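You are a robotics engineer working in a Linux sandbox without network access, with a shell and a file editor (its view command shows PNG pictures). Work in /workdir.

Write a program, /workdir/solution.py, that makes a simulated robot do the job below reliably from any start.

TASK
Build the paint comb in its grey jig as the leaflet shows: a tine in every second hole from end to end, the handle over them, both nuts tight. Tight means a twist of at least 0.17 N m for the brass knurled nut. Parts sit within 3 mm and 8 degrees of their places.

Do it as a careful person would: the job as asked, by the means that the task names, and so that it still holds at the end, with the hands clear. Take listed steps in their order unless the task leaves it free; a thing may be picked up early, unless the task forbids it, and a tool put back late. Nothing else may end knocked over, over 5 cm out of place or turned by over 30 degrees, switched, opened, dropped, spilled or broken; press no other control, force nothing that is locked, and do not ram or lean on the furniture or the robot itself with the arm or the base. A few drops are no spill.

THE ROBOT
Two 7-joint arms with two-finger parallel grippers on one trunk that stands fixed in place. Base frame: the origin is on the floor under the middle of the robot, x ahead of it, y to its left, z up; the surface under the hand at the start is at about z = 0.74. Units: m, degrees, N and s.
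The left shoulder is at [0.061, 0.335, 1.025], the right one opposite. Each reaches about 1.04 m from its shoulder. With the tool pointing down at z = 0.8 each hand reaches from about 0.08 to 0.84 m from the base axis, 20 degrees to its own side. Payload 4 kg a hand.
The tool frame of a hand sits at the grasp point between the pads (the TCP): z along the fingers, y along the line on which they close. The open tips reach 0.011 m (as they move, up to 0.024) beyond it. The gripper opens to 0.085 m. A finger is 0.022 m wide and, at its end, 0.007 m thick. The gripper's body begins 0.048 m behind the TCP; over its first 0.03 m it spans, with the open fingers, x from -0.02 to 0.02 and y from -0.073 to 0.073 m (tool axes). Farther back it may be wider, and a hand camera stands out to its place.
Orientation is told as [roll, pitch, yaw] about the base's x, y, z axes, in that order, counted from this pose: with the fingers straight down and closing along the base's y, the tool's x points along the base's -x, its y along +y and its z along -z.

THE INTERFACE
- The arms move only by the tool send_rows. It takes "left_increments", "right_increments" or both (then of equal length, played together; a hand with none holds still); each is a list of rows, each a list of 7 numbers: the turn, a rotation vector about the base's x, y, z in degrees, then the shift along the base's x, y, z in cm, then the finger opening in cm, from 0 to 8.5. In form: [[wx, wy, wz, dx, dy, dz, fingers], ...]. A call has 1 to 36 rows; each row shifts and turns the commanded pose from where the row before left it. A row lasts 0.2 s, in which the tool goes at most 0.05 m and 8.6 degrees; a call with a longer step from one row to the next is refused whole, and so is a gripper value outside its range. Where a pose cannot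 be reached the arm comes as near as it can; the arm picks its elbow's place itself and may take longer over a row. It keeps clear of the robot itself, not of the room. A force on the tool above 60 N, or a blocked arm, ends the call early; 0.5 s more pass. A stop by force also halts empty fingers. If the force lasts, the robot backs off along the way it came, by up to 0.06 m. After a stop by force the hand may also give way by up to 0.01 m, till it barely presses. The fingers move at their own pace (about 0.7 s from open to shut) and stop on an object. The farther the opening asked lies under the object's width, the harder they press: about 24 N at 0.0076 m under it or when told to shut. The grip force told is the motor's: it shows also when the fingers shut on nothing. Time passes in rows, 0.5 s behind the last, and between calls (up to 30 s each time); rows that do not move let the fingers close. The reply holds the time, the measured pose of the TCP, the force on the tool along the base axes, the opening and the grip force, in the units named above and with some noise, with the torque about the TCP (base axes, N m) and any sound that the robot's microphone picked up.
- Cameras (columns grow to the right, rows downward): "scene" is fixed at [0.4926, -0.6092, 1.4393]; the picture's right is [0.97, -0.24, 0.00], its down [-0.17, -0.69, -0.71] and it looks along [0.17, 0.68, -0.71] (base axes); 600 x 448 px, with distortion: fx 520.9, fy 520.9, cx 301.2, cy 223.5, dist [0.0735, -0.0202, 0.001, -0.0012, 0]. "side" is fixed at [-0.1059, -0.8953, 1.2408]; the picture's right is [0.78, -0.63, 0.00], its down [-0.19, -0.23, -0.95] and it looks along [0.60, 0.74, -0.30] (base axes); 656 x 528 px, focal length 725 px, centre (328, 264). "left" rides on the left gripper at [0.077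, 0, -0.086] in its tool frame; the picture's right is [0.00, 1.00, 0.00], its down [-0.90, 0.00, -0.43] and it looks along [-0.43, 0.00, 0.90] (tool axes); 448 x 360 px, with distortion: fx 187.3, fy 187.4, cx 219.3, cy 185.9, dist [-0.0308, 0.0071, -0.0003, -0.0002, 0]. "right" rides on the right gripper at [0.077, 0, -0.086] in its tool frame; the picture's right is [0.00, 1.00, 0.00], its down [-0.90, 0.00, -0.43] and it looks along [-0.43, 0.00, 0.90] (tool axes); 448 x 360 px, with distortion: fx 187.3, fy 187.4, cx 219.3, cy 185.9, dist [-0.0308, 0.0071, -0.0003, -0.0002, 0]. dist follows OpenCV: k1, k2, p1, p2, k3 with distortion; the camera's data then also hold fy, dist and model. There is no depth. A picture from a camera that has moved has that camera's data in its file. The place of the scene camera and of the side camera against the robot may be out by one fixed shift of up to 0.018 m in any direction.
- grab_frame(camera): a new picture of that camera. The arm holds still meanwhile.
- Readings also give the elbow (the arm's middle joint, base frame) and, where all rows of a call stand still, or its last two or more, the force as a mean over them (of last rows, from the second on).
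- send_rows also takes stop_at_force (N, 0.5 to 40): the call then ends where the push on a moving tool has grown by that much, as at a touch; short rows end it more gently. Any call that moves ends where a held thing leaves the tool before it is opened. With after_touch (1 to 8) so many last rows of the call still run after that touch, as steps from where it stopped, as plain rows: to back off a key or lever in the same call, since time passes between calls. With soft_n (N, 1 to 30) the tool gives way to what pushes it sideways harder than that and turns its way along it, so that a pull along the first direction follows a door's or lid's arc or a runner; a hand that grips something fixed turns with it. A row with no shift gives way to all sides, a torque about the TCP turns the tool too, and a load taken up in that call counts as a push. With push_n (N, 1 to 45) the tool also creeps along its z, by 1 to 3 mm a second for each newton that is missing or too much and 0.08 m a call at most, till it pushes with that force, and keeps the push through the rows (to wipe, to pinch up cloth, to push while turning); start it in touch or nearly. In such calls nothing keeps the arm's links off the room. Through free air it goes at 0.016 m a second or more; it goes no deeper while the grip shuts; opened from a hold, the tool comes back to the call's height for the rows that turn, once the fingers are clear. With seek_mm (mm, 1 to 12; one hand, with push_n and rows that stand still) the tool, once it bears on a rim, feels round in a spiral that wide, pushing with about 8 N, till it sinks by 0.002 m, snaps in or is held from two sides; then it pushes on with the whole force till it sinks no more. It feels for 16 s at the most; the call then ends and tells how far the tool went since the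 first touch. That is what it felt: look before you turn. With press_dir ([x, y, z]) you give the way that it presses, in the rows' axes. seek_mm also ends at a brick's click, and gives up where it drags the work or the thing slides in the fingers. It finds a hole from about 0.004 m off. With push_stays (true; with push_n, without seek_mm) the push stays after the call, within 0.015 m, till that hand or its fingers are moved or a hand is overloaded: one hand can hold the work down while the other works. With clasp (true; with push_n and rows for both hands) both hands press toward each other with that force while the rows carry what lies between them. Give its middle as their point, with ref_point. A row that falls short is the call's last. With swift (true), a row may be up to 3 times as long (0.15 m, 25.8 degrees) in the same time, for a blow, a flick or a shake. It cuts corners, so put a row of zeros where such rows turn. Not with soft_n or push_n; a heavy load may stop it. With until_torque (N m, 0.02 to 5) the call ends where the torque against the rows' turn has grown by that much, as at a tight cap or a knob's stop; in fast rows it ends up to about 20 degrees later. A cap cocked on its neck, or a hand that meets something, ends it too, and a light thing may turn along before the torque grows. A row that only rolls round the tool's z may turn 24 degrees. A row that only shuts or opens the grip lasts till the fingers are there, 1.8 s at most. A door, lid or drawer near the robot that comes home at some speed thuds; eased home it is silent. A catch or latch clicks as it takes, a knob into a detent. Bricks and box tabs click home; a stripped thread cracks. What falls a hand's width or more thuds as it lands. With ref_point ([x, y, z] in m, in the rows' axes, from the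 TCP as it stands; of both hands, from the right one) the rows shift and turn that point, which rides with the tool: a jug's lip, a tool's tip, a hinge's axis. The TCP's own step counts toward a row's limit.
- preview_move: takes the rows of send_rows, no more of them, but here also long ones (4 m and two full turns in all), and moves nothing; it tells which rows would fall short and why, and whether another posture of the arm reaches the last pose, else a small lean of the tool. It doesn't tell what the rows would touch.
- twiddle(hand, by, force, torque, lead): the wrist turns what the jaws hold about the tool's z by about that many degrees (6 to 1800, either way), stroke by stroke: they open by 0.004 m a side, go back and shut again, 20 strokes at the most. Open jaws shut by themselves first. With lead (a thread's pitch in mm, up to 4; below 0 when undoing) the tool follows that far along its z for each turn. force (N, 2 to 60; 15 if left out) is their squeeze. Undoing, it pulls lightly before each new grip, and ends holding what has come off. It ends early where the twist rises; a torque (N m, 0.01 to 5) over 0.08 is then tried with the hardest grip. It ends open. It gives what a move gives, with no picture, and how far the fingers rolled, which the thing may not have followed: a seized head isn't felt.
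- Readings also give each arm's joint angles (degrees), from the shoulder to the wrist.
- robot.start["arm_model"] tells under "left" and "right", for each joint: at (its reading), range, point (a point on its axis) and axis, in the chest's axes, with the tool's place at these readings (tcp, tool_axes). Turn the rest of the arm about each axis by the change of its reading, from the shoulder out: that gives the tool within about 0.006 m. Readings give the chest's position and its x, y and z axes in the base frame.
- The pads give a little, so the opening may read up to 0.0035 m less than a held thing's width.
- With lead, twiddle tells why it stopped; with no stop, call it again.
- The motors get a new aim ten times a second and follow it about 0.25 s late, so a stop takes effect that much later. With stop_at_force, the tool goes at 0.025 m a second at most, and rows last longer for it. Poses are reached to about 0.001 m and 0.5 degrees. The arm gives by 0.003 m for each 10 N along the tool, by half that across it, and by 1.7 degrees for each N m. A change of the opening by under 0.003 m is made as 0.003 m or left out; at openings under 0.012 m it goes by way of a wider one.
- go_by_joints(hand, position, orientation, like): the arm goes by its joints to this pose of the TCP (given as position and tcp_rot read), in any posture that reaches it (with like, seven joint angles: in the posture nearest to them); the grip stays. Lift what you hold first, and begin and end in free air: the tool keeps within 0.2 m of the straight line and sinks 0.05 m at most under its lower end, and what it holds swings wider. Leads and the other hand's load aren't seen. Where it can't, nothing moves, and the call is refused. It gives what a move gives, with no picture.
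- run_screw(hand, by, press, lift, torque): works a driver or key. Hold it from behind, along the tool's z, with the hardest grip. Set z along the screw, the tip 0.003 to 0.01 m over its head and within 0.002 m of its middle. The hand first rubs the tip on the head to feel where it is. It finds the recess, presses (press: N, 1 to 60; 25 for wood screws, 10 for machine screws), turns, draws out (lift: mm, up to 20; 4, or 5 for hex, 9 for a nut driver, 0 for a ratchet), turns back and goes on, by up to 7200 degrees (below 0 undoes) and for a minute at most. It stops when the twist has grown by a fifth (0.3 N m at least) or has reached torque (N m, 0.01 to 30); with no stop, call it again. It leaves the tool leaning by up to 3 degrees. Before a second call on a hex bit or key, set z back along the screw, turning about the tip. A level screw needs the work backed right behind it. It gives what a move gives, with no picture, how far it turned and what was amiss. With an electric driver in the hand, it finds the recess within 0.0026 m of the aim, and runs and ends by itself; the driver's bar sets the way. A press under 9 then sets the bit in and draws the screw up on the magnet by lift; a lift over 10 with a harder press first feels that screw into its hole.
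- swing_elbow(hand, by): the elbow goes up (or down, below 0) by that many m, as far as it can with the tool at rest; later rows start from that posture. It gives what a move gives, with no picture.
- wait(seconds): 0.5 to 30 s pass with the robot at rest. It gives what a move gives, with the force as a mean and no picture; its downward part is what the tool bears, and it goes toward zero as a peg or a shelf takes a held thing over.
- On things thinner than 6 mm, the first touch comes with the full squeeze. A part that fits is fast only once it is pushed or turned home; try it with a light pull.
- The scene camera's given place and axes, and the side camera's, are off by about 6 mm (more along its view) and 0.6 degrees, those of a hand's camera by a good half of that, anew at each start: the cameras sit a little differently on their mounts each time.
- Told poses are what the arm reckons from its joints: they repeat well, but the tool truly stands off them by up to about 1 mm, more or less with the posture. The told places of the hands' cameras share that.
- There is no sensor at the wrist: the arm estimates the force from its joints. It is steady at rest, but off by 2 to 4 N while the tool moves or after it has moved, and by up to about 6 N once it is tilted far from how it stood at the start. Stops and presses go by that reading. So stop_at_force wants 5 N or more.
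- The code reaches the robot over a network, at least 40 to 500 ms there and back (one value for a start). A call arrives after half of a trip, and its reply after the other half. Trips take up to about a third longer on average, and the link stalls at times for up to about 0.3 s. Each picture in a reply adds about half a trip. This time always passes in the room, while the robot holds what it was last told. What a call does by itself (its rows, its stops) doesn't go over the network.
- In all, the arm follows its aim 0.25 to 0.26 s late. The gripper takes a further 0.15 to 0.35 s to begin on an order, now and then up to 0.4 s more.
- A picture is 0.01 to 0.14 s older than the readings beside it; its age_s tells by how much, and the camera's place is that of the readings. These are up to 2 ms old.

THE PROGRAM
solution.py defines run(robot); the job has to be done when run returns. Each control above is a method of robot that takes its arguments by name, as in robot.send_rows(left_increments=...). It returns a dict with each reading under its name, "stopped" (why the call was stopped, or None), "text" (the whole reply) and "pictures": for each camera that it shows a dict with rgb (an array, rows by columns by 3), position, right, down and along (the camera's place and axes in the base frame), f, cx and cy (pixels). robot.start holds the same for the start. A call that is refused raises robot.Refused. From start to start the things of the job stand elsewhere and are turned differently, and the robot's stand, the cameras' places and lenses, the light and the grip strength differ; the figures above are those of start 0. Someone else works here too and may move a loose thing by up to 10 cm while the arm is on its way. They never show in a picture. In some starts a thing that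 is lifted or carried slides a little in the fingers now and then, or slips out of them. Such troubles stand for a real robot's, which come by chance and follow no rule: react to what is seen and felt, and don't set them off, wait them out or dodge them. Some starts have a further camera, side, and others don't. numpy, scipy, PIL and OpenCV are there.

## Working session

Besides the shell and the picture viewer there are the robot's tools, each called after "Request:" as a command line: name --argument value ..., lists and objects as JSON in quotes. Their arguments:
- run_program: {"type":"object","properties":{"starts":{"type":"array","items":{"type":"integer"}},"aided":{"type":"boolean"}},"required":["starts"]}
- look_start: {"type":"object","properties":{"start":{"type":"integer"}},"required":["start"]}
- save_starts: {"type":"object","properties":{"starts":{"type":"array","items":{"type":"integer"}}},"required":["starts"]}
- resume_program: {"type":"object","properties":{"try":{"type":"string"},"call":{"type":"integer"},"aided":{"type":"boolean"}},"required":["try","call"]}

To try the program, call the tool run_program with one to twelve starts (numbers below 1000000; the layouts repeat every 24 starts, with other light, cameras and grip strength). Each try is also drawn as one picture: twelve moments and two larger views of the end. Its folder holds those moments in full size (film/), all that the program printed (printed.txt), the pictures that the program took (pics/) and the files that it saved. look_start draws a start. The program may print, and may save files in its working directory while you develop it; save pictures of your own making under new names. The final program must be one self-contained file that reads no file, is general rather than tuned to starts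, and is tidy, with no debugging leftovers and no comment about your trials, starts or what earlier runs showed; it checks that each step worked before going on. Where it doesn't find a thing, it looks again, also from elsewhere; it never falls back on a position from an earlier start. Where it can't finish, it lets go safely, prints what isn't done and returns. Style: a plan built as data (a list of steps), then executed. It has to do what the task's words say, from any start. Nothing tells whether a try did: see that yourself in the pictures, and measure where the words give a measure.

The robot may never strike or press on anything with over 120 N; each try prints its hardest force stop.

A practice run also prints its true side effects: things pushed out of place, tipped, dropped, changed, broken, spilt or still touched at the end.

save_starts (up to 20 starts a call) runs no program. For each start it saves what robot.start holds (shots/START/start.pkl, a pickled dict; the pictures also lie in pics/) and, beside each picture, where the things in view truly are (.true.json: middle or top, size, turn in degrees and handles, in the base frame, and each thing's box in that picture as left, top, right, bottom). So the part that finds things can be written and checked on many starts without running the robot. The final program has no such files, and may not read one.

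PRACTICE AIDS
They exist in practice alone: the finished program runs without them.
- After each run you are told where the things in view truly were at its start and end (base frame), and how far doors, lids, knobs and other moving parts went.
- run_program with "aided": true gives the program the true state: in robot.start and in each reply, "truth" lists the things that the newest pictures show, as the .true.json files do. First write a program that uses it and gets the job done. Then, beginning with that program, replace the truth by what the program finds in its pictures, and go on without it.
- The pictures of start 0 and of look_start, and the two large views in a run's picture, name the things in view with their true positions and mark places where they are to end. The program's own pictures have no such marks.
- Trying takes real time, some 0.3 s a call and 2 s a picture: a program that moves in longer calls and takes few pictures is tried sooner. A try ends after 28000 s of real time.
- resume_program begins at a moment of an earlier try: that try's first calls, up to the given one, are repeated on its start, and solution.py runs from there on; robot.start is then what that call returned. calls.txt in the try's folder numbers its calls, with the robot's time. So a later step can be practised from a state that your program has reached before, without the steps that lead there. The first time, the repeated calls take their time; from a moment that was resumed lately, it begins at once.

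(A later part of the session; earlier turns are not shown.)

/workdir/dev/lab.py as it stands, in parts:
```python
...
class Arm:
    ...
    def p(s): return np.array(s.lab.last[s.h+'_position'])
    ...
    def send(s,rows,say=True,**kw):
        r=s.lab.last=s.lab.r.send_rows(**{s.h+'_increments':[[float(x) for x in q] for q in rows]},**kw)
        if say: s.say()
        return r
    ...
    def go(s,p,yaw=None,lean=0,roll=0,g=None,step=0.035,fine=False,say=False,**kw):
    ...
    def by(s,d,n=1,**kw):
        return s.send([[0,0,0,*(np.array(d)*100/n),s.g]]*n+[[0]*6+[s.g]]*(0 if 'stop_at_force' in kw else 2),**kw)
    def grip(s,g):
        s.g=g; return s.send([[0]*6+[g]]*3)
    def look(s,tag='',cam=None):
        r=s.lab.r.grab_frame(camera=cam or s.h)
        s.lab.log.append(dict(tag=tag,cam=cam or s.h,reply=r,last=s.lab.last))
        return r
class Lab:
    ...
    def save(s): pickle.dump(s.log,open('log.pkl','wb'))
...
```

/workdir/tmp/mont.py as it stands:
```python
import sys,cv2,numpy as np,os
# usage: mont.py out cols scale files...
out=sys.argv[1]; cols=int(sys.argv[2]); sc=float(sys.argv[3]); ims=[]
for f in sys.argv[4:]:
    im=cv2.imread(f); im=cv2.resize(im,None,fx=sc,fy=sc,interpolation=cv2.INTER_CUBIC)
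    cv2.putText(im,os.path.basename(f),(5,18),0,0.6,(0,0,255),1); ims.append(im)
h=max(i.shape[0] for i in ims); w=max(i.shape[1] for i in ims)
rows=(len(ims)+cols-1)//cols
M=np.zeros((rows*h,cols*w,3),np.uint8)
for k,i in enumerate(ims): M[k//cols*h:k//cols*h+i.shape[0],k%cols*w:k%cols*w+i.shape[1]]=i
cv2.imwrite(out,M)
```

```bash
cd /workdir; P=runs/005_start1/pics; ls $P/*.png | xargs -n1 basename | tr '\n' ' '; F=($(ls $P/*.png)); python3 tmp/mont.py tmp/a.png 3 1.5 ${F[@]: -6}; python3 tmp/mont.py tmp/b.png 3 1.5 ${F[@]:4:6}
```

```text
000_left.png 000_right.png 000_scene.png 000_side.png 003_left.png 006_left.png 008_left.png 010_left.png 013_left.png 015_left.png 019_left.png 021_left.png 024_left.png 026_left.png 029_left.png 031_left.png 034_left.png 036_left.png 039_left.png 041_left.png 044_left.png 046_left.png 049_left.png 051_left.png 054_left.png 056_left.png 059_left.png 062_left.png 066_left.png 068_left.png 070_left.png 073_left.png 075_left.png 077_left.png 080_left.png 082_left.png 085_left.png 089_left.png 091_left.png 095_left.png 097_left.png 099_left.png 102_left.png 107_left.png 113_left.png 115_left.png 118_left.png 120_left.png 122_right.png 
```

View /workdir/tmp/a.png

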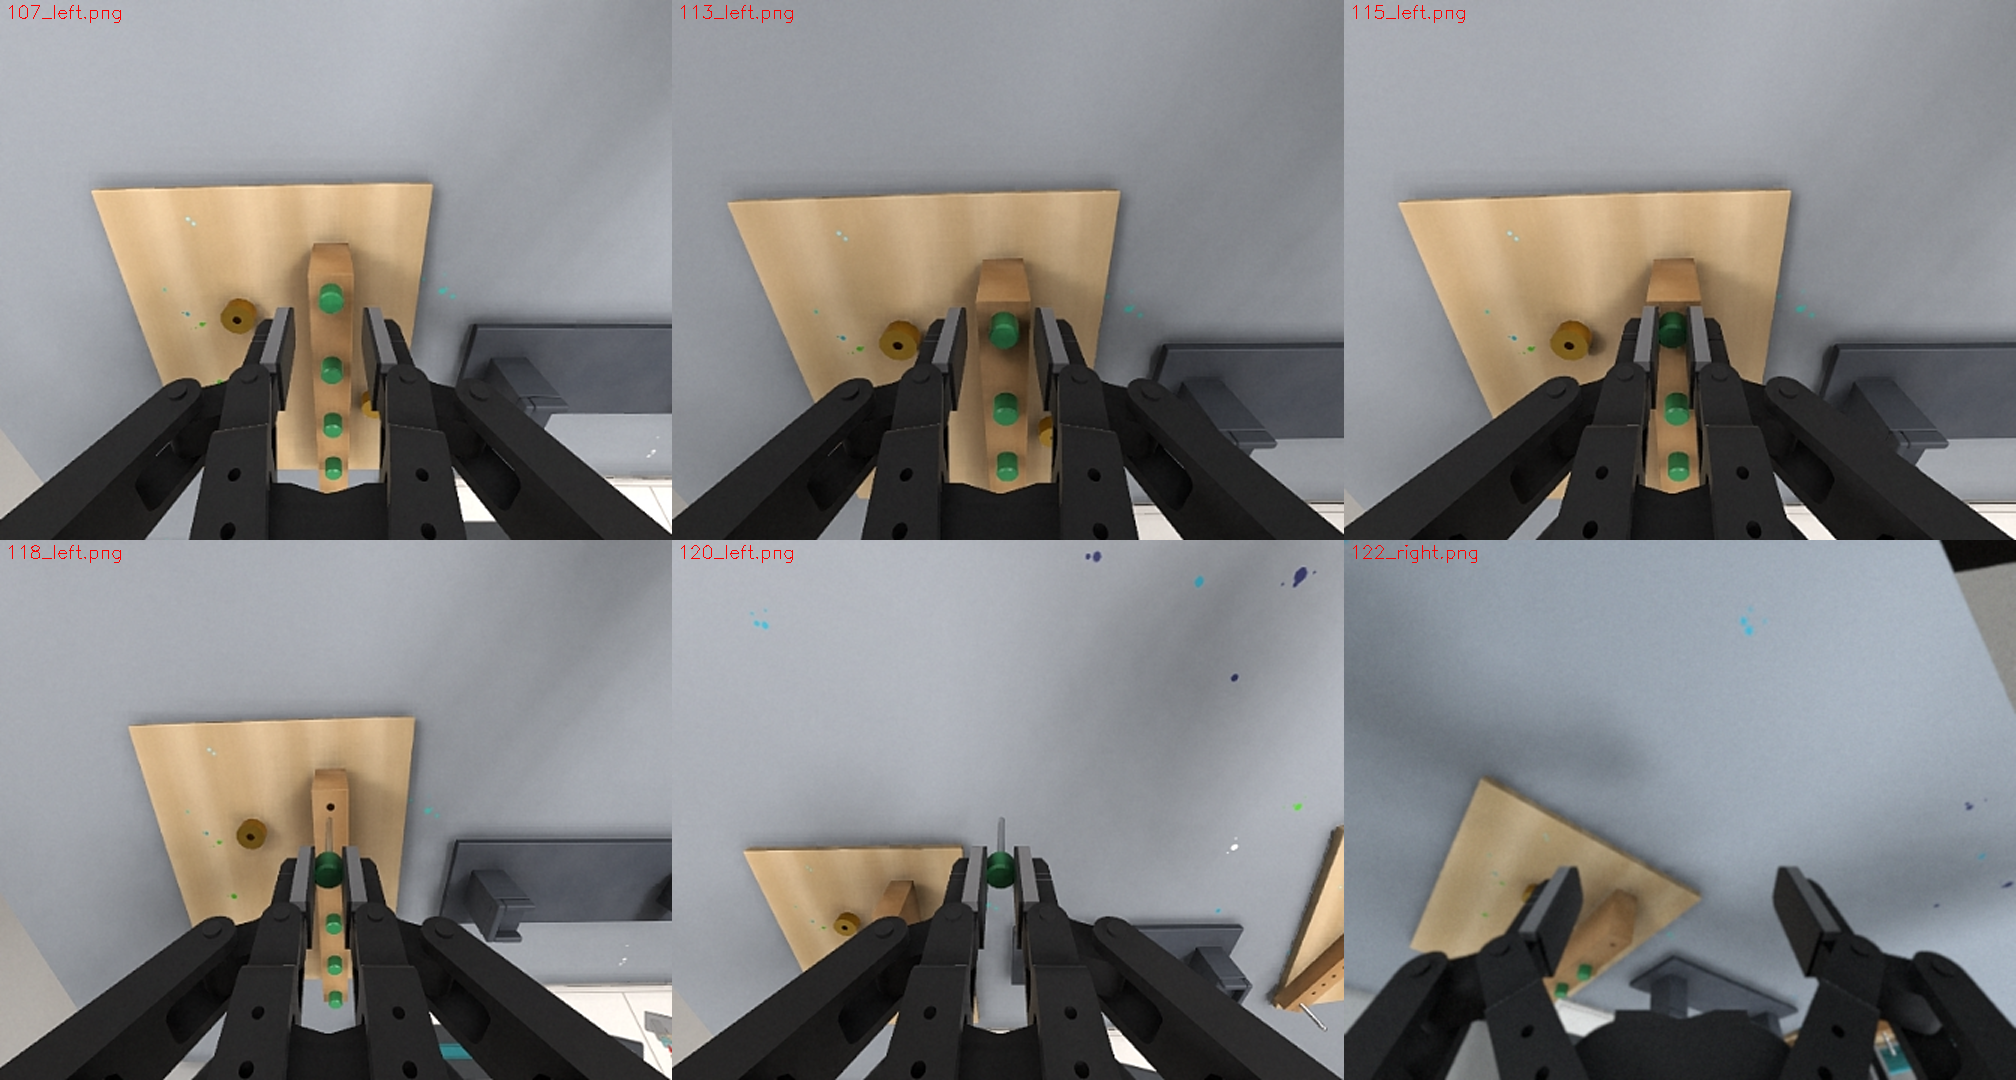

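```bash
cd /workdir; cat > dev/cam0.py <<'E'
import numpy as np, cv2, pickle
from scipy.spatial.transform import Rotation as Rot
from scipy.optimize import least_squares
class Cam:
    def __init__(s,p,m=None):
        s.rgb=p['rgb']; s.p0=np.array(p['position']); A=np.array([p['right'],p['down'],p['along']]); u,_,v=np.linalg.svd(A); s.A0=u@v
        s.f=np.array([p['f'],p.get('fy',p['f'])]); s.c=np.array([p['cx'],p['cy']]); s.d=np.array(p.get('dist',np.zeros(5)),float)
        s.set(np.zeros(6) if m is None else m)
    def set(s,m):
        s.p=s.p0+s.A0.T@m[:3]; s.A=Rot.from_rotvec(m[3:]).as_matrix().T@s.A0; return s
    def proj(s,P):
        q=(np.asarray(P)-s.p)@s.A.T; x=q[...,0]/q[...,2]; y=q[...,1]/q[...,2]; r=x*x+y*y; k1,k2,p1,p2,k3=s.d
        g=1+r*(k1+r*(k2+r*k3))
        return np.stack([x*g+2*p1*x*y+p2*(r+2*x*x),y*g+p1*(r+2*y*y)+2*p2*x*y],-1)*s.f+s.c
    def ray(s,uv):
        K=np.array([[s.f[0],0,s.c[0]],[0,s.f[1],s.c[1]],[0,0,1]]); uv=np.asarray(uv,float)
        n=cv2.undistortPoints(uv.reshape(-1,1,2),K,s.d).reshape(-1,2)
        return (np.c_[n,np.ones(len(n))]@s.A).reshape(uv.shape[:-1]+(3,))
    def onz(s,uv,z):
        r=s.ray(uv); return s.p+r*((z-s.p[2])/r[...,2])[...,None]
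def blobs(rgb,k=15,thr=0.45):
    g=rgb.astype(np.float32).mean(2); g=cv2.GaussianBlur(g,(0,0),0.6)
    bg=cv2.morphologyEx(g,cv2.MORPH_CLOSE,cv2.getStructuringElement(cv2.MORPH_ELLIPSE,(k,k)))
    d=(bg-g)/(bg+10); n,lab,st,ce=cv2.connectedComponentsWithStats((d>thr).astype(np.uint8)); o=[]
    for i in range(1,n):
        x,y,w,h,a=st[i]
        if a<2 or max(w,h)>k or min(x,y)<3: continue
        sl=np.s_[y-2:y+h+2,x-2:x+w+2]; W=np.clip(d[sl]-0.15,0,None); Y,X=np.mgrid[0:g.shape[0],0:g.shape[1]]
        o.append([(W*X[sl]).sum()/W.sum(),(W*Y[sl]).sum()/W.sum(),d[sl].sum()/0.9])
    return np.array(o).reshape(-1,3)
E
cat > tmp/cal1.py <<'E'
import sys; sys.path.insert(0,'/workdir/dev')
from cam0 import *
np.set_printoptions(precision=3,suppress=True,linewidth=170)
log=pickle.load(open('/workdir/runs/005_start1/log.pkl','rb'))
V=[Cam(e['reply']['pictures']['left']) for e in log if e['tag']=='bar']
def holes(x):
    u=Rot.from_euler('z',x[3]).apply([1,0,0]); return x[:3]+np.arange(-4,5)[:,None]*x[4]*u
x=np.array([.661,.422,.765,np.radians(-13),.016,0,0,0,0,0,0])
B=[blobs(v.rgb) for v in V]
for it,gate in enumerate((7,4,2)):
    obs=[]
    for v,b in zip(V,B):
        uv=v.set(x[5:]).proj(holes(x)); D=np.linalg.norm(uv[:,None]-b[None,:,:2],axis=2); ok=D.min(1)<gate
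        obs.append((ok,b[D.argmin(1)][ok]))
    f=lambda x:np.concatenate([(v.set(x[5:]).proj(holes(x))[ok]-b[:,:2]).ravel() for v,(ok,b) in zip(V,obs)])
    r=least_squares(f,x,loss='soft_l1',x_scale=0.001); x=r.x
    print(x[:3],np.degrees(x[3]),x[4]*1e3,x[5:8]*1e3,np.degrees(x[8:]),r.fun.std())
print(np.sqrt(np.diag(np.linalg.inv(r.jac.T@r.jac)))*r.fun.std()*1e3)
for v,(ok,b) in zip(V,obs):
    v.set(x[5:]); e=v.proj(holes(x))[ok]-b[:,:2]
    if ok.sum()<3: continue
    g=least_squares(lambda y:(v.proj(holes(np.r_[y,x[4]]))[ok]-b[:,:2]).ravel(),x[:4],x_scale=.001)
    q=(holes(x)[ok]-v.p); dep=q@v.A[2]; ar=b[:,2]*dep**3/187.3**2/np.abs(q[:,2])
    print(ok.sum(),e.mean(0),e.std(0),(g.x[:3]-x[:3])*1e3,np.degrees(g.x[3]-x[3]).round(2),g.fun.std().round(3),'dia',(2e3*np.sqrt(ar/np.pi)).mean().round(2))
np.save('/workdir/tmp/m1.npy',x)
E
python3 tmp/cal1.py
```

```text
[0.661 0.423 0.765] -12.775609773448236 17.46956026738899 [-0.153  1.301  5.493] [-0.302  0.236 -0.208] 0.13937107394534318
[0.661 0.423 0.765] -12.787995887994 17.459370786709986 [-0.361  1.377  5.36 ] [-0.286  0.303 -0.19 ] 0.14601370253866136
[0.661 0.423 0.765] -12.78799591124029 17.459370808797747 [-0.361  1.377  5.36 ] [-0.286  0.303 -0.19 ] 0.14601370255981846
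[0.013 0.013 0.141 0.631 0.027 0.074 0.132 0.14  0.593 0.439 0.605]
9 [0.142 0.042] [0.088 0.058] [ 0.008 -0.117 -0.079] -0.02 0.073 dia 4.29
9 [0.153 0.116] [0.059 0.06 ] [ 0.051 -0.132 -0.101] -0.03 0.055 dia 4.4
9 [ 0.036 -0.102] [0.08  0.056] [ 0.027  0.099 -0.022] -0.04 0.062 dia 4.48
9 [-0.173 -0.11 ] [0.066 0.057] [-0.14  -0.067  0.126] 0.01 0.062 dia 4.57
9 [0.149 0.202] [0.04  0.077] [ 0.157  0.122 -0.048] 0.01 0.052 dia 4.6
9 [ 0.139 -0.107] [0.057 0.029] [-0.119  0.047  0.122] -0.02 0.042 dia 4.55
9 [0.068 0.004] [0.094 0.081] [-0.05   0.08   0.222] -0.04 0.06 dia 4.43
8 [-0.232 -0.254] [0.086 0.054] [ 0.23  -0.163  0.349] -0.05 0.035 dia 4.44
9 [0.065 0.074] [0.044 0.103] [0.164 0.076 0.424] 0.07 0.047 dia 4.49
8 [-0.044  0.115] [0.056 0.048] [-0.04  -0.106  0.025] -0.04 0.046 dia 4.44
9 [0.003 0.036] [0.124 0.069] [ 0.022  0.057 -0.117] 0.08 0.075 dia 4.45
9 [-0.268 -0.031] [0.093 0.072] [ 0.065  0.217 -0.128] 0.06 0.069 dia 4.19
9 [-0.058  0.023] [0.053 0.05 ] [-0.062  0.031 -0.006] 0.06 0.043 dia 4.41
```

```bash
cd /workdir; cat > tmp/rect.py <<'E'
import sys; sys.path.insert(0,'/workdir/dev')
from cam0 import *
def rect(v,o,ax,ay,xr,yr,s=8,gain=1,grid=5):
    xs=np.arange(xr[0],xr[1],1/s); ys=np.arange(yr[0],yr[1],1/s); X,Y=np.meshgrid(xs,ys)
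    P=np.array(o)+X[...,None]*np.array(ax)/1e3+Y[...,None]*np.array(ay)/1e3
    uv=v.proj(P).astype(np.float32); im=cv2.remap(v.rgb[:,:,::-1],uv[...,0],uv[...,1],cv2.INTER_CUBIC)
    im=np.clip(im*float(gain),0,255).astype(np.uint8).copy()
    for x in range(int(np.ceil(xr[0]/grid))*grid,int(xr[1]),grid):
        for y in range(int(np.ceil(yr[0]/grid))*grid,int(yr[1]),grid): cv2.circle(im,(int((x-xr[0])*s),int((y-yr[0])*s)),1,(0,0,255),-1)
        if x%10==0: cv2.putText(im,str(x),(int((x-xr[0])*s)-8,12),0,0.4,(0,255,255),1)
    for y in range(int(np.ceil(yr[0]/10))*10,int(yr[1]),10): cv2.putText(im,str(y),(0,int((y-yr[0])*s)+4),0,0.4,(0,255,255),1)
    return im
def grid(ims,c):
    while len(ims)%c: ims=ims+[ims[0]*0]
    return np.vstack([np.hstack(ims[i:i+c]) for i in range(0,len(ims),c)])
if __name__=='__main__':
    log=pickle.load(open('/workdir/runs/005_start1/log.pkl','rb')); m=np.load('/workdir/tmp/m1.npy')[5:]
    V=[Cam(e['reply']['pictures']['left'],m) for e in log if e['tag']=='jig']
    ims=[rect(v,[.678,.15,.801],[0,1,0],[1,0,0],(70,130),(-30,30),8,2.5) for v in V[:8]]
    cv2.imwrite('/workdir/tmp/a.png',grid(ims,4))
E
python3 tmp/rect.py
```

```text
(no output)
```

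View /workdir/tmp/a.png

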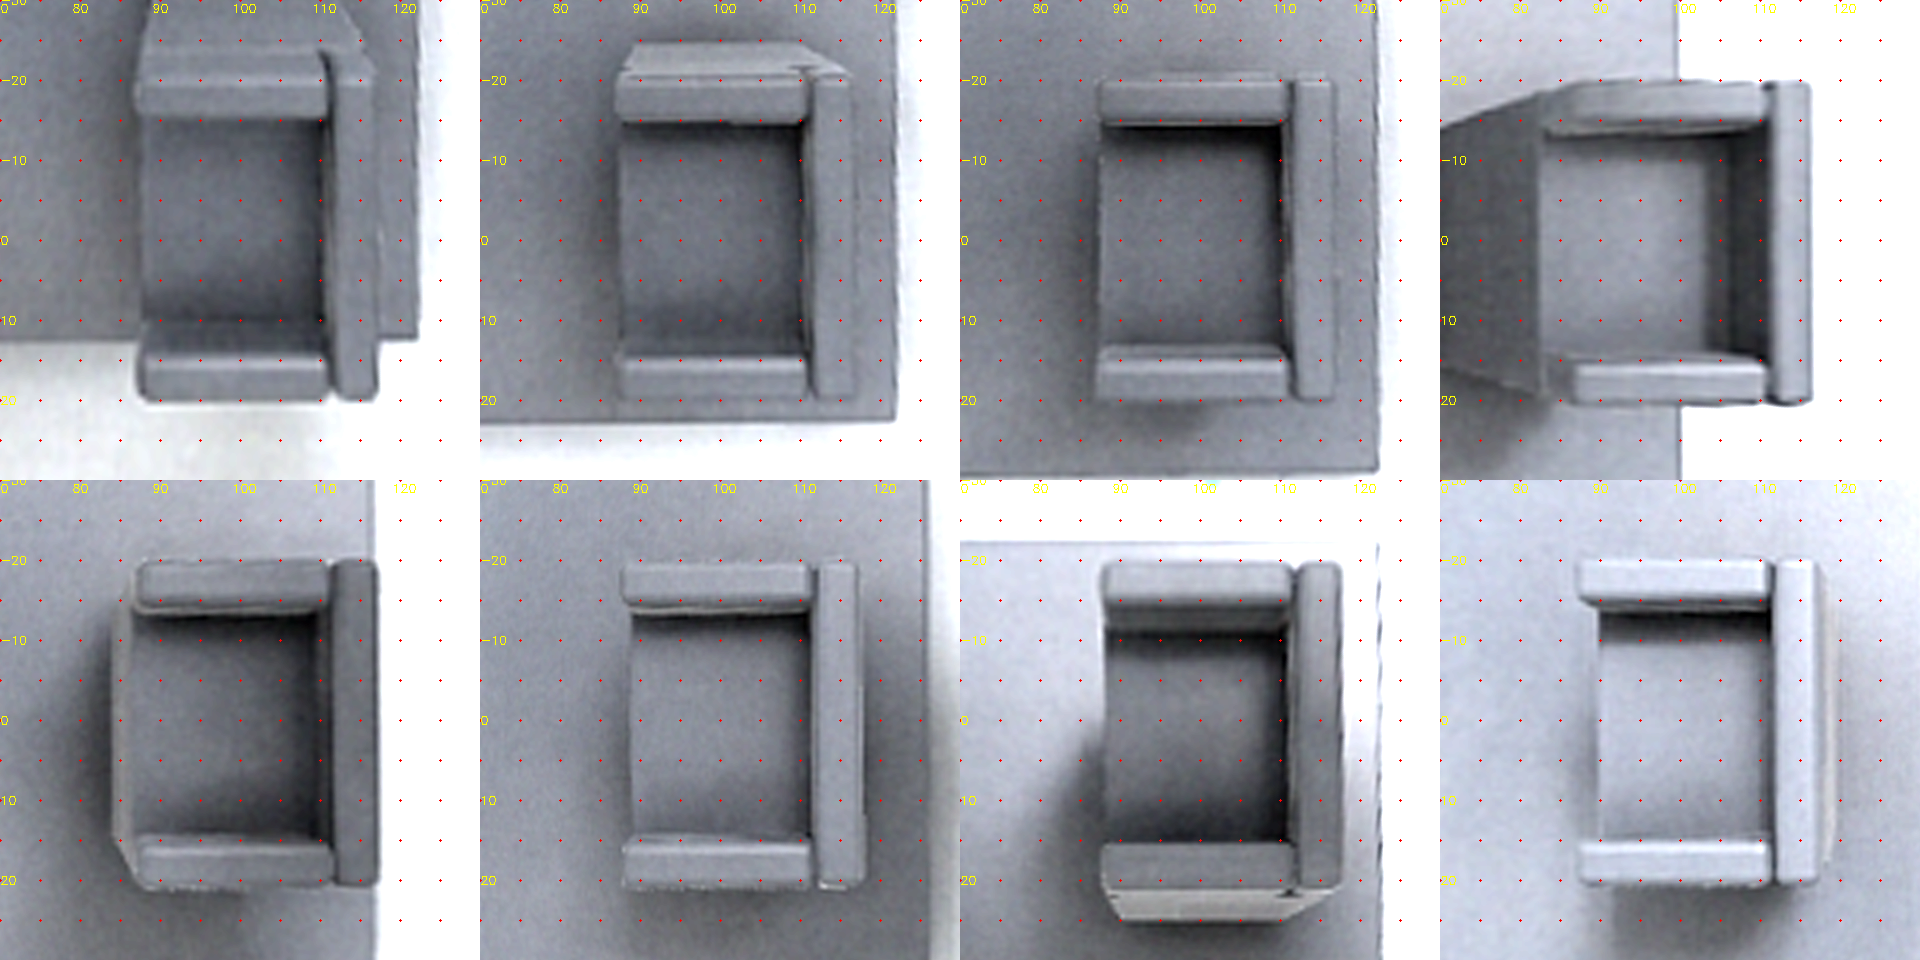

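```bash
cd /workdir; cat > tmp/r2.py <<'E'
from rect import *
log=pickle.load(open('/workdir/runs/005_start1/log.pkl','rb')); m=np.load('/workdir/tmp/m1.npy')[5:]
V=[Cam(e['reply']['pictures']['left'],m) for e in log if e['tag']=='handle']
B=[blobs(v.rgb,k=19) for v in V]
def H(x): u=np.array([np.cos(x[3]),np.sin(x[3]),0]); return x[:3]+np.outer([-1,1],u)*x[4]
x=np.array([.615,.569,.772,np.radians(4),.095])
obs=[]
for v,b in zip(V,B):
    D=np.linalg.norm(v.proj(H(x))[:,None]-b[None,:,:2],axis=2); ok=D.min(1)<7; obs.append((ok,b[D.argmin(1)][ok]))
r=least_squares(lambda x:np.concatenate([(v.proj(H(x))[ok]-b[:,:2]).ravel() for v,(ok,b) in zip(V,obs)]),x,x_scale=.001); x=r.x; print(x,r.fun.round(2))
u=np.array([np.cos(x[3]),np.sin(x[3]),0]); w=np.array([-u[1],u[0],0])
ims=[rect(V[1],x[:3],u,w,(-120,120),(-22,22),8),rect(V[1],[*x[:2],.794],u,w,(-120,120),(-22,22),8),rect(V[4],np.r_[x[:2],.749]-w*.014,u,[0,0,-1],(-120,120),(-36,8),8)]
Vb=[Cam(e['reply']['pictures']['left'],m) for e in log if e['tag']=='bar']; y=np.load('/workdir/tmp/m1.npy'); u=np.array([np.cos(y[3]),np.sin(y[3]),0]); w=np.array([-u[1],u[0],0])
ims+=[rect(Vb[2],y[:3],u,w,(-120,120),(-22,22),8),rect(Vb[10],y[:3],u,[0,0,-1],(-120,120),(-38,6),8)]
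cv2.imwrite('/workdir/tmp/a.png',np.vstack(ims))
E
cd tmp; python3 r2.py; cd ..; cat > dev/e3.py <<'E'
def exp(lab,L,R):
    def s(tag):
        r=lab.last; print(tag,np.round((L.p-p0)*1e3,1),r['left_tcp_rot'],r['left_joint angles'],r['left_mean force'] if 'left_mean force' in r else '')
    p0=np.array([0.68,0.15,0.87])
    L.go(p0,0,10); s('go')
    for i in range(2): L.send([[0]*6+[8.5]]*2,say=False); s('zero')
    for d in [(.2,0,0)]*4+[(-.2,0,0)]*4+[(0,.2,0)]*4+[(0,-.2,0)]*4+[(0,0,-2)]*3+[(0,0,-10)]*2+[(0,0,26)]+[(1,0,0),(0,0,-10),(0,1,0),(0,0,-10)]:
        L.by(np.array(d)/1e3,say=False); s(d)
    for w in [(0,0,.2)]*3+[(0,0,-.2)]*3+[(0,.2,0)]*3+[(0,-.2,0)]*3:
        L.send([[*w,0,0,0,8.5]]+[[0]*6+[8.5]]*2,say=False); s(('w',w))
    r=lab.r.wait(seconds=3); lab.last=r; s('wait')
E
cat dev/lab.py dev/e3.py > solution.py
```

```text
[0.61430506 0.56949423 0.76785041 0.07408696 0.09373091] [ 0.08  0.01  0.15 -0.13 -0.26  0.07 -0.09  0.31  0.22 -0.05  0.19 -0.53
 -0.01  0.04 -0.73  0.02  0.22  0.1   0.05  0.09]
```

View /workdir/tmp/a.png

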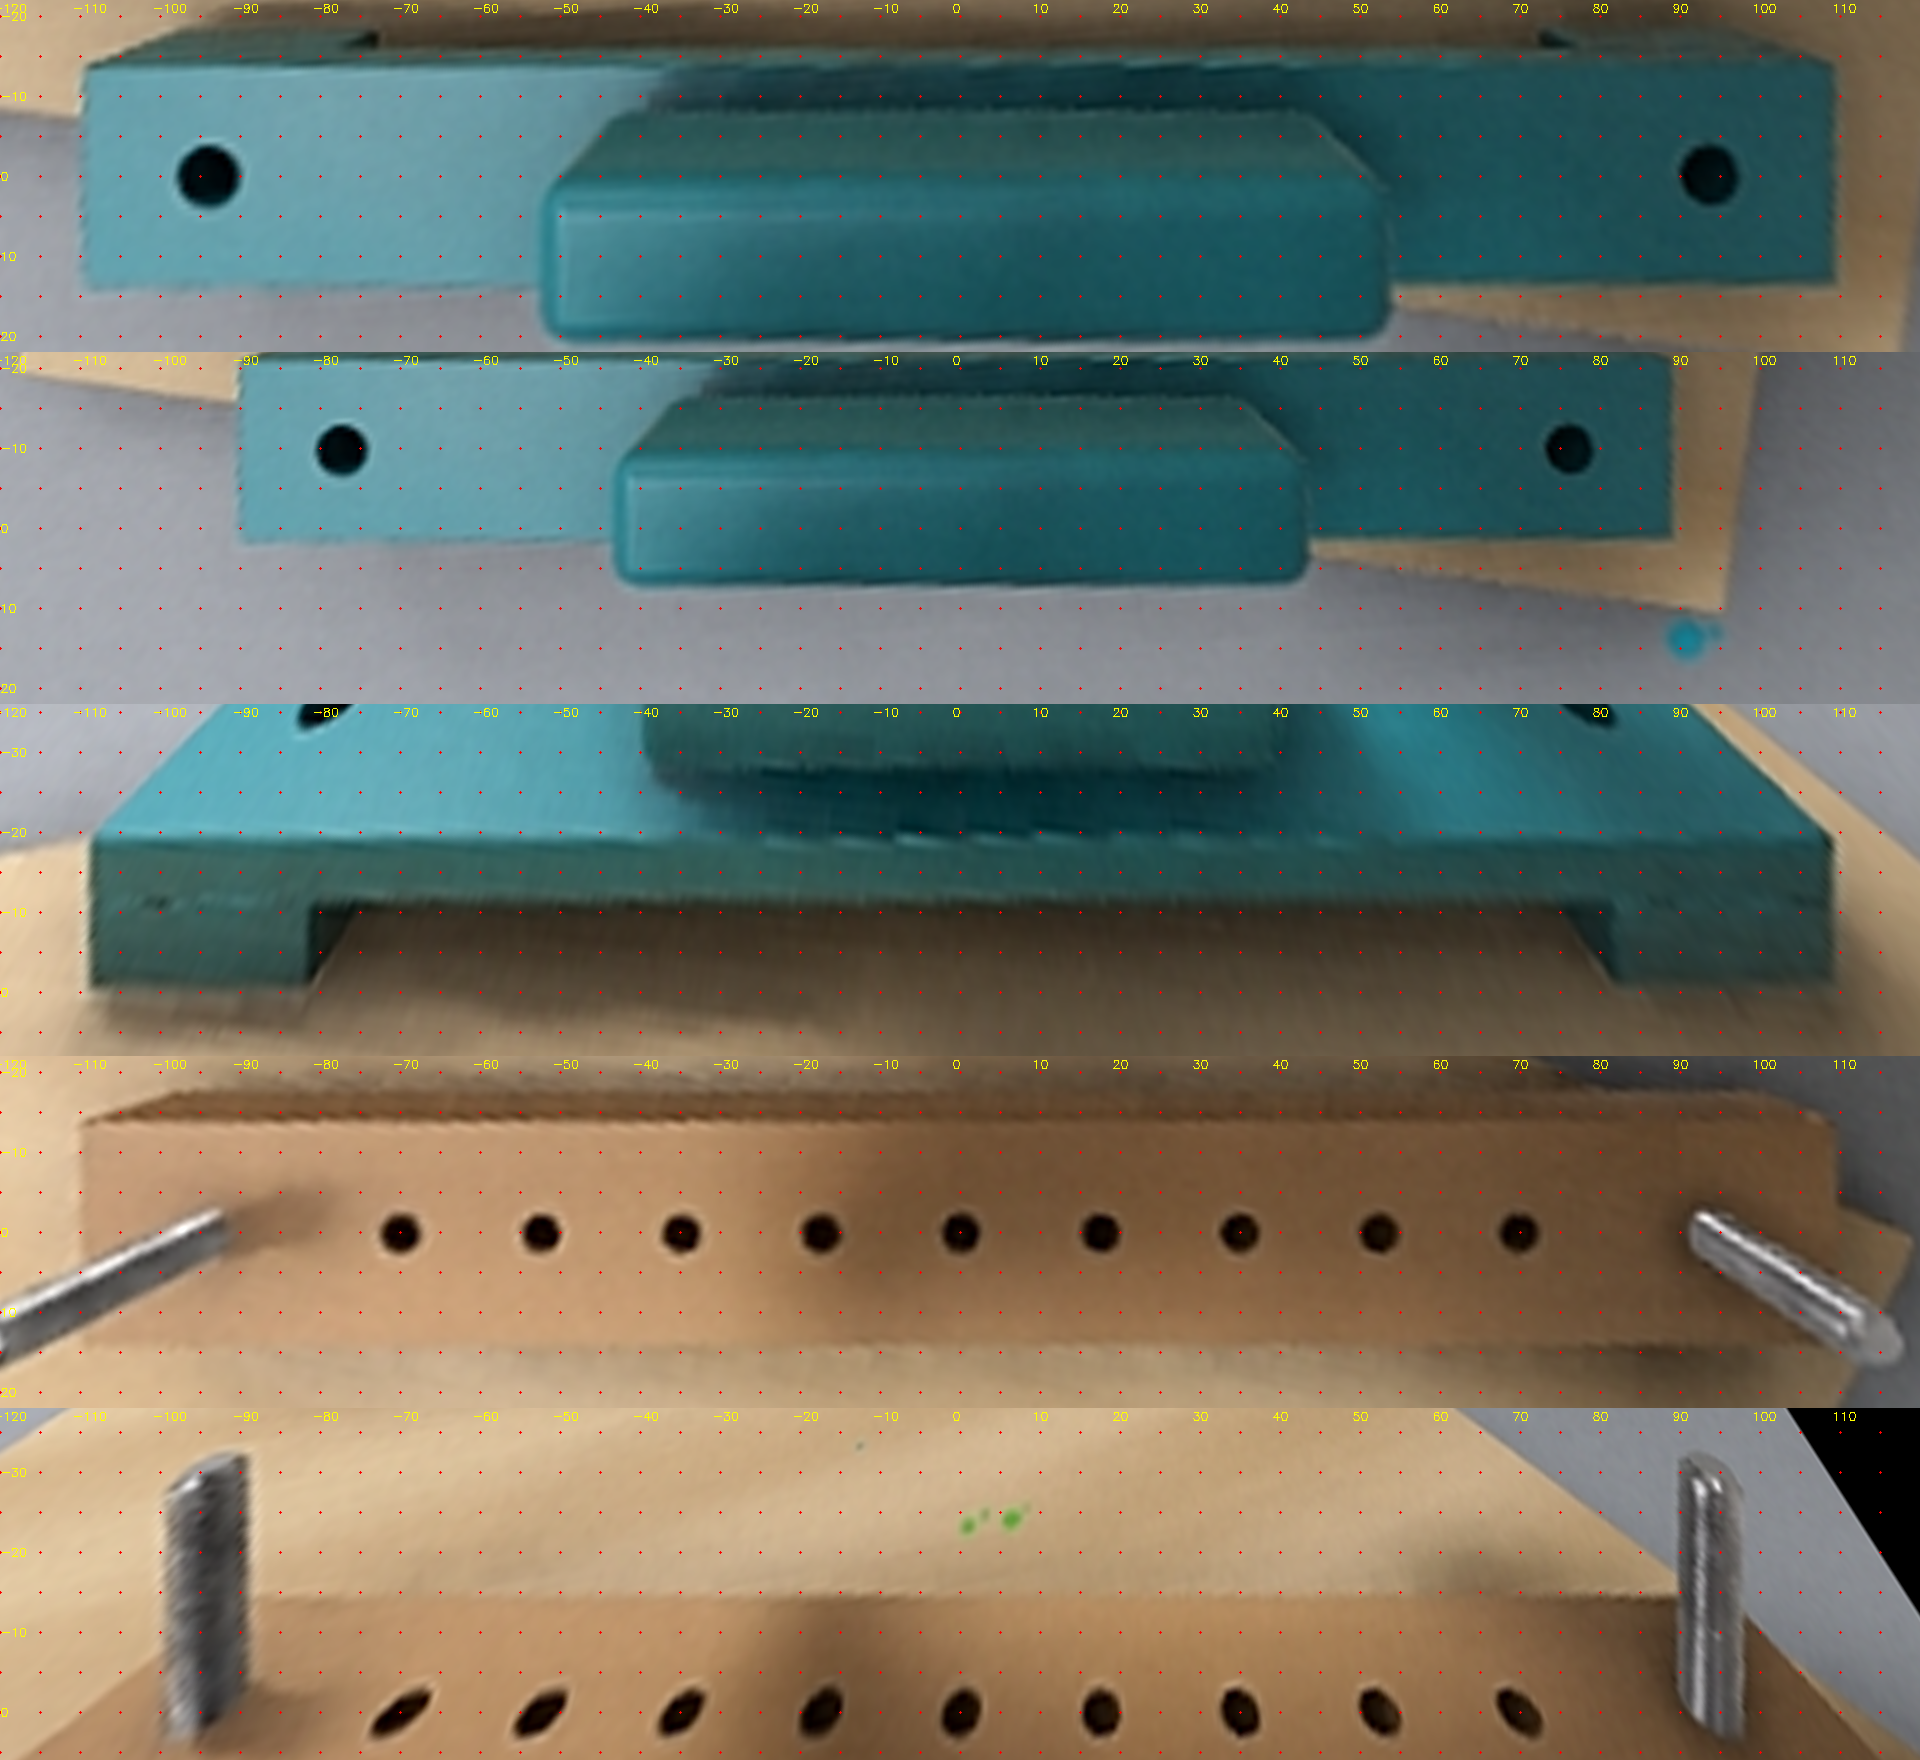

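Request:
run_program --starts '[1]'

```text
start 1: the program ran to its end; ended at 58 s after 42 calls; force stops 0; side effects: none; picture: runs/006_start1/film.png
truly, at the start (base frame, m): grey comb jig middle [0.678, 0.15, 0.77], turned -90.0 degrees; drilled comb bar middle [0.661, 0.422, 0.772], turned -13.0 degrees; green-headed tine middle [0.572, -0.101, 0.78], turned -89.0 degrees; green-headed tine middle [0.622, -0.1, 0.78], turned -89.0 degrees; green-headed tine middle [0.672, -0.098, 0.78], turned -89.0 degrees; green-headed tine middle [0.722, -0.097, 0.78], turned -89.0 degrees; green-headed tine middle [0.772, -0.096, 0.78], turned -89.0 degrees; teal comb handle middle [0.615, 0.569, 0.771], turned -176.0 degrees; brass knurled nut middle [0.616, -0.17, 0.754], turned -24.0 degrees; brass knurled nut middle [0.709, -0.06, 0.754], turned 59.0 degrees; comb tine board middle [0.673, -0.143, 0.769], turned -89.0 degrees
truly, at the end (base frame, m): grey comb jig middle [0.678, 0.15, 0.77], turned -90.0 degrees; drilled comb bar middle [0.661, 0.422, 0.772], turned -13.0 degrees; green-headed tine middle [0.572, -0.101, 0.78], turned -89.0 degrees; green-headed tine middle [0.622, -0.1, 0.78], turned -89.0 degrees; green-headed tine middle [0.672, -0.098, 0.78], turned -89.0 degrees; green-headed tine middle [0.722, -0.097, 0.78], turned -89.0 degrees; green-headed tine middle [0.772, -0.096, 0.78], turned -89.0 degrees; teal comb handle middle [0.615, 0.569, 0.771], turned -176.0 degrees; brass knurled nut middle [0.616, -0.17, 0.754], turned -24.0 degrees; brass knurled nut middle [0.709, -0.06, 0.754], turned 59.0 degrees; comb leaflet middle [0.941, 0.171, 0.873], turned -90.0 degrees; comb tine board middle [0.673, -0.143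, 0.769], turned -89.0 degrees; comb bar board middle [0.622, 0.475, 0.744], turned -78.0 degrees
 53.1, -36.0, 66.8, 37.0, 61.3, 140.5] [-1.43, 1.28, 0.78]
(0, 0, -2) [-0.9 -0.1 -6.2] [0.1, -9.8, 0.1] [1.2, 53.1, -35.9, 67.2, 37.1, 61.0, 140.3] [-0.94, 1.68, 2.22]
(0, 0, -10) [ -0.9   0.2 -16. ] [0.1, -9.8, 0.1] [1.2, 53.7, -35.6, 67.9, 37.4, 59.8, 139.9] [-0.99, 1.29, 0.15]
(0, 0, -10) [ -0.8  -0.1 -26.1] [0.1, -9.8, 0.1] [1.3, 54.4, -35.2, 68.4, 37.8, 58.7, 139.4] [-0.57, 1.37, 1.52]
(0, 0, 26) [-0.2  0.1 -0.4] [0.1, -9.8, 0.1] [1.2, 52.8, -36.1, 66.6, 36.8, 61.8, 140.6] [-1.3, 0.63, 0.86]
(1, 0, 0) [ 0.6  0.2 -0.6] [0.1, -9.8, 0.1] [1.2, 52.9, -36.1, 66.4, 36.8, 61.9, 140.8] [-1.23, 1.73, -0.03]
(0, 0, -10) [  0.3  -0.2 -10.4] [0.1, -9.8, 0.1] [1.3, 53.5, -35.7, 67.1, 37.2, 60.7, 140.2] [0.06, 1.72, 0.93]
(0, 1, 0) [  1.    1.1 -10.1] [0.1, -9.8, 0.1] [1.2, 53.5, -35.8, 67.1, 37.2, 60.7, 140.4] [0.53, 0.97, 0.17]
(0, 0, -10) [  0.2   0.7 -20.4] [0.1, -9.8, 0.1] [1.2, 54.1, -35.4, 67.9, 37.6, 59.4, 139.8] [-0.64, 1.45, 0.06]
('w', (0, 0, 0.2)) [  0.2   0.7 -20.3] [0.1, -9.8, 0.1] [1.2, 54.1, -35.4, 67.9, 37.6, 59.4, 139.9] [-0.92, 1.63, -0.34]
('w', (0, 0, 0.2)) [  0.2   0.7 -20.3] [0.1, -9.8, 0.1] [1.2, 54.1, -35.4, 67.9, 37.6, 59.4, 139.9] [-0.9, 1.63, -0.36]
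('w', (0, 0, 0.2)) [  1.1   0.9 -20.3] [0.1, -9.8, 0.6] [1.3, 54.2, -35.2, 67.6, 37.5, 59.5, 139.5] [-0.92, 0.95, 0.49]
('w', (0, 0, -0.2)) [  1.2   0.9 -20.1] [0.1, -9.8, 0.6] [1.3, 54.2, -35.2, 67.6, 37.5, 59.5, 139.5] [-1.01, 0.85, 0.59]
('w', (0, 0, -0.2)) [  1.1   1.  -20.3] [0.1, -9.8, 0.1] [1.2, 54.2, -35.4, 67.7, 37.6, 59.5, 140.0] [-0.91, 1.11, 1.03]
('w', (0, 0, -0.2)) [  1.2   1.  -20.2] [0.1, -9.8, 0.1] [1.2, 54.2, -35.4, 67.7, 37.6, 59.5, 140.0] [-0.89, 1.11, 1.02]
('w', (0, 0.2, 0)) [  1.2   1.  -20.2] [0.1, -9.8, 0.1] [1.2, 54.2, -35.4, 67.7, 37.6, 59.5, 140.0] [-0.9, 1.1, 1.05]
('w', (0, 0.2, 0)) [  1.2   0.9 -20.2] [0.1, -9.8, 0.1] [1.2, 54.2, -35.4, 67.7, 37.6, 59.5, 140.0] [-0.92, 1.12, 1.06]
('w', (0, 0.2, 0)) [  0.2   0.6 -20.3] [-0.1, -9.3, 0.1] [1.1, 54.4, -35.6, 67.2, 37.2, 60.1, 140.3] [-0.73, 0.58, 0.81]
('w', (0, -0.2, 0)) [  0.2   0.6 -20.2] [-0.1, -9.3, 0.1] [1.1, 54.4, -35.6, 67.3, 37.2, 60.1, 140.3] [-0.58, 0.46, 0.78]
('w', (0, -0.2, 0)) [  1.    0.8 -20.1] [0.1, -9.8, 0.1] [1.2, 54.2, -35.4, 67.7, 37.5, 59.5, 140.0] [-0.81, 1.9, -0.56]
('w', (0, -0.2, 0)) [  1.    0.8 -20.2] [0.1, -9.8, 0.1] [1.2, 54.2, -35.4, 67.7, 37.5, 59.5, 140.0] [-0.87, 1.9, -0.56]
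wait [  1.    0.8 -20.1] [0.1, -9.8, 0.1] [1.2, 54.2, -35.4, 67.7, 37.5, 59.5, 140.0] [-0.89, 1.92, -0.57]
```

```bash
cd /workdir; head -12 runs/006*/printed.txt
```

```text
go [-0.6  0.4 -1. ] [0.1, -9.8, 0.1] [1.1, 52.8, -36.1, 66.8, 36.8, 61.7, 140.6] [-0.98, 1.6, -0.18]
zero [-0.9  0.3 -0.8] [0.1, -9.8, 0.1] [1.1, 52.8, -36.1, 66.8, 36.8, 61.7, 140.6] [-1.96, 1.59, -0.31]
zero [-0.9  0.3 -0.9] [0.1, -9.8, 0.1] [1.1, 52.8, -36.1, 66.8, 36.8, 61.7, 140.5] [-1.94, 1.59, -0.31]
(0.2, 0, 0) [-0.9  0.3 -0.9] [0.1, -9.8, 0.1] [1.1, 52.8, -36.1, 66.8, 36.8, 61.7, 140.6] [-1.95, 1.6, -0.28]
(0.2, 0, 0) [ 0.1  0.2 -0.4] [0.1, -9.8, 0.1] [1.2, 52.9, -36.1, 66.5, 36.8, 61.8, 140.7] [-1.42, 1.57, -1.19]
(0.2, 0, 0) [ 0.1  0.2 -0.4] [0.1, -9.8, 0.1] [1.2, 52.9, -36.1, 66.5, 36.8, 61.8, 140.7] [-1.43, 1.65, -1.43]
(0.2, 0, 0) [ 0.1  0.2 -0.4] [0.1, -9.8, 0.1] [1.2, 52.9, -36.1, 66.5, 36.8, 61.8, 140.7] [-1.44, 1.66, -1.44]
(-0.2, 0, 0) [ 0.1  0.2 -0.4] [0.1, -9.8, 0.1] [1.2, 52.9, -36.1, 66.5, 36.8, 61.8, 140.7] [-1.44, 1.66, -1.43]
(-0.2, 0, 0) [ 0.1  0.2 -0.4] [0.1, -9.8, 0.1] [1.2, 52.9, -36.1, 66.5, 36.8, 61.8, 140.7] [-1.45, 1.64, -1.41]
(-0.2, 0, 0) [ 0.1  0.2 -0.4] [0.1, -9.8, 0.1] [1.2, 52.9, -36.1, 66.5, 36.8, 61.8, 140.7] [-1.46, 1.62, -1.41]
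(-0.2, 0, 0) [ 0.1  0.2 -0.4] [0.1, -9.8, 0.1] [1.2, 52.9, -36.1, 66.5, 36.8, 61.8, 140.7] [-1.46, 1.62, -1.43]
(0, 0.2, 0) [ 0.1  0.2 -0.4] [0.1, -9.8, 0.1] [1.2, 52.9, -36.1, 66.5, 36.8, 61.8, 140.7] [-1.47, 1.59, -1.44]
```

```bash
cd /workdir; cat > dev/e4.py <<'E'
def exp(lab,L,R):
    x=[0.6614,0.4227]
    L.go([*x,0.83],167.2,g=4.5); L.go([*x,0.776],167.2,say=True); L.grip(1.5)
    L.by([0,0,0.07],3); L.look('barheld')
    L.go([0.678,0.15,0.84],90,say=True); L.look('barover')
    L.by([0,0,-0.025],10,stop_at_force=6); L.look('barin')
    L.grip(4); L.by([0,0,0.06],2); L.look('bardone')
    L.go([0.572,-0.101,0.87],0,g=3); L.go([0.572,-0.101,0.825],0,say=True); L.grip(0.5); L.by([0,0,0.075],4)
    L.go([0.678,0.15,0.89],0,say=True); L.look('tineover')
    for off in (0,1,2,3):
        L.by([0,0,-0.018],7,stop_at_force=6); L.look('tinein%d'%off)
        L.go([0.678,0.15+(off+1)*.001,0.89],0,say=True)
    L.go([0.678,0.15,0.89],0,say=True)
    L.by([0,0,-0.058],12,stop_at_force=6); L.grip(2.2); L.by([0,0,0.06],2); L.look('tinedone')
    h=[0.6143,0.5695]
    L.go([*h,0.87],184.2,g=4); L.go([*h,0.797],184.2,say=True); L.grip(0.5); L.by([0,0,0.10],3); L.look('handleheld')
    L.go([0.678,0.15,0.895],90,say=True); L.look('handleover')
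    L.by([0,0,-0.042],14,stop_at_force=6); L.look('handlein'); L.grip(3); L.by([0,0,0.05],2); L.look('handledone')
    L.go([0.55,0.3,0.92],90)
    n=[0.616,-0.17]
    R.go([*n,0.86],-90,g=4); R.go([*n,0.775],-90,say=True); R.grip(1.5); R.by([0,0,0.03],2); R.look('nutheld')
    R.go([0.48,-0.1,0.85],-90); R.go([0.47,0.0,0.775],-90); R.by([0,0,-0.012],4,stop_at_force=6); R.grip(4); R.by([0,0,0.1],3); R.go([0.45,-0.3,0.92],-90)
    L.go([0.47,0.0,0.85],90,g=4); L.go([0.47,0.0,0.766],90,say=True); L.grip(1.5); L.by([0,0,0.12],3)
    L.go([0.678,0.244,0.875],90,say=True); L.look('nutover')
    L.by([0,0,-0.02],8,stop_at_force=6); L.look('nuton')
    r=lab.last=lab.r.twiddle(hand='left',by=720,lead=1.0,torque=0.22); print(r['text']); L.look('nutturned')
E
cat dev/lab.py dev/e4.py > solution.py; python3 -c "
import numpy as np; print(np.load('tmp/m1.npy').tolist())"
```

```text
[0.661471662295896, 0.4231648763849634, 0.7649598535436568, -0.2231926333827156, 0.017459370808797746, -0.00036086351563820895, 0.0013771306019304957, 0.0053600472683193396, -0.004997217927559457, 0.0052935081585933595, -0.0033166107160137997]
```

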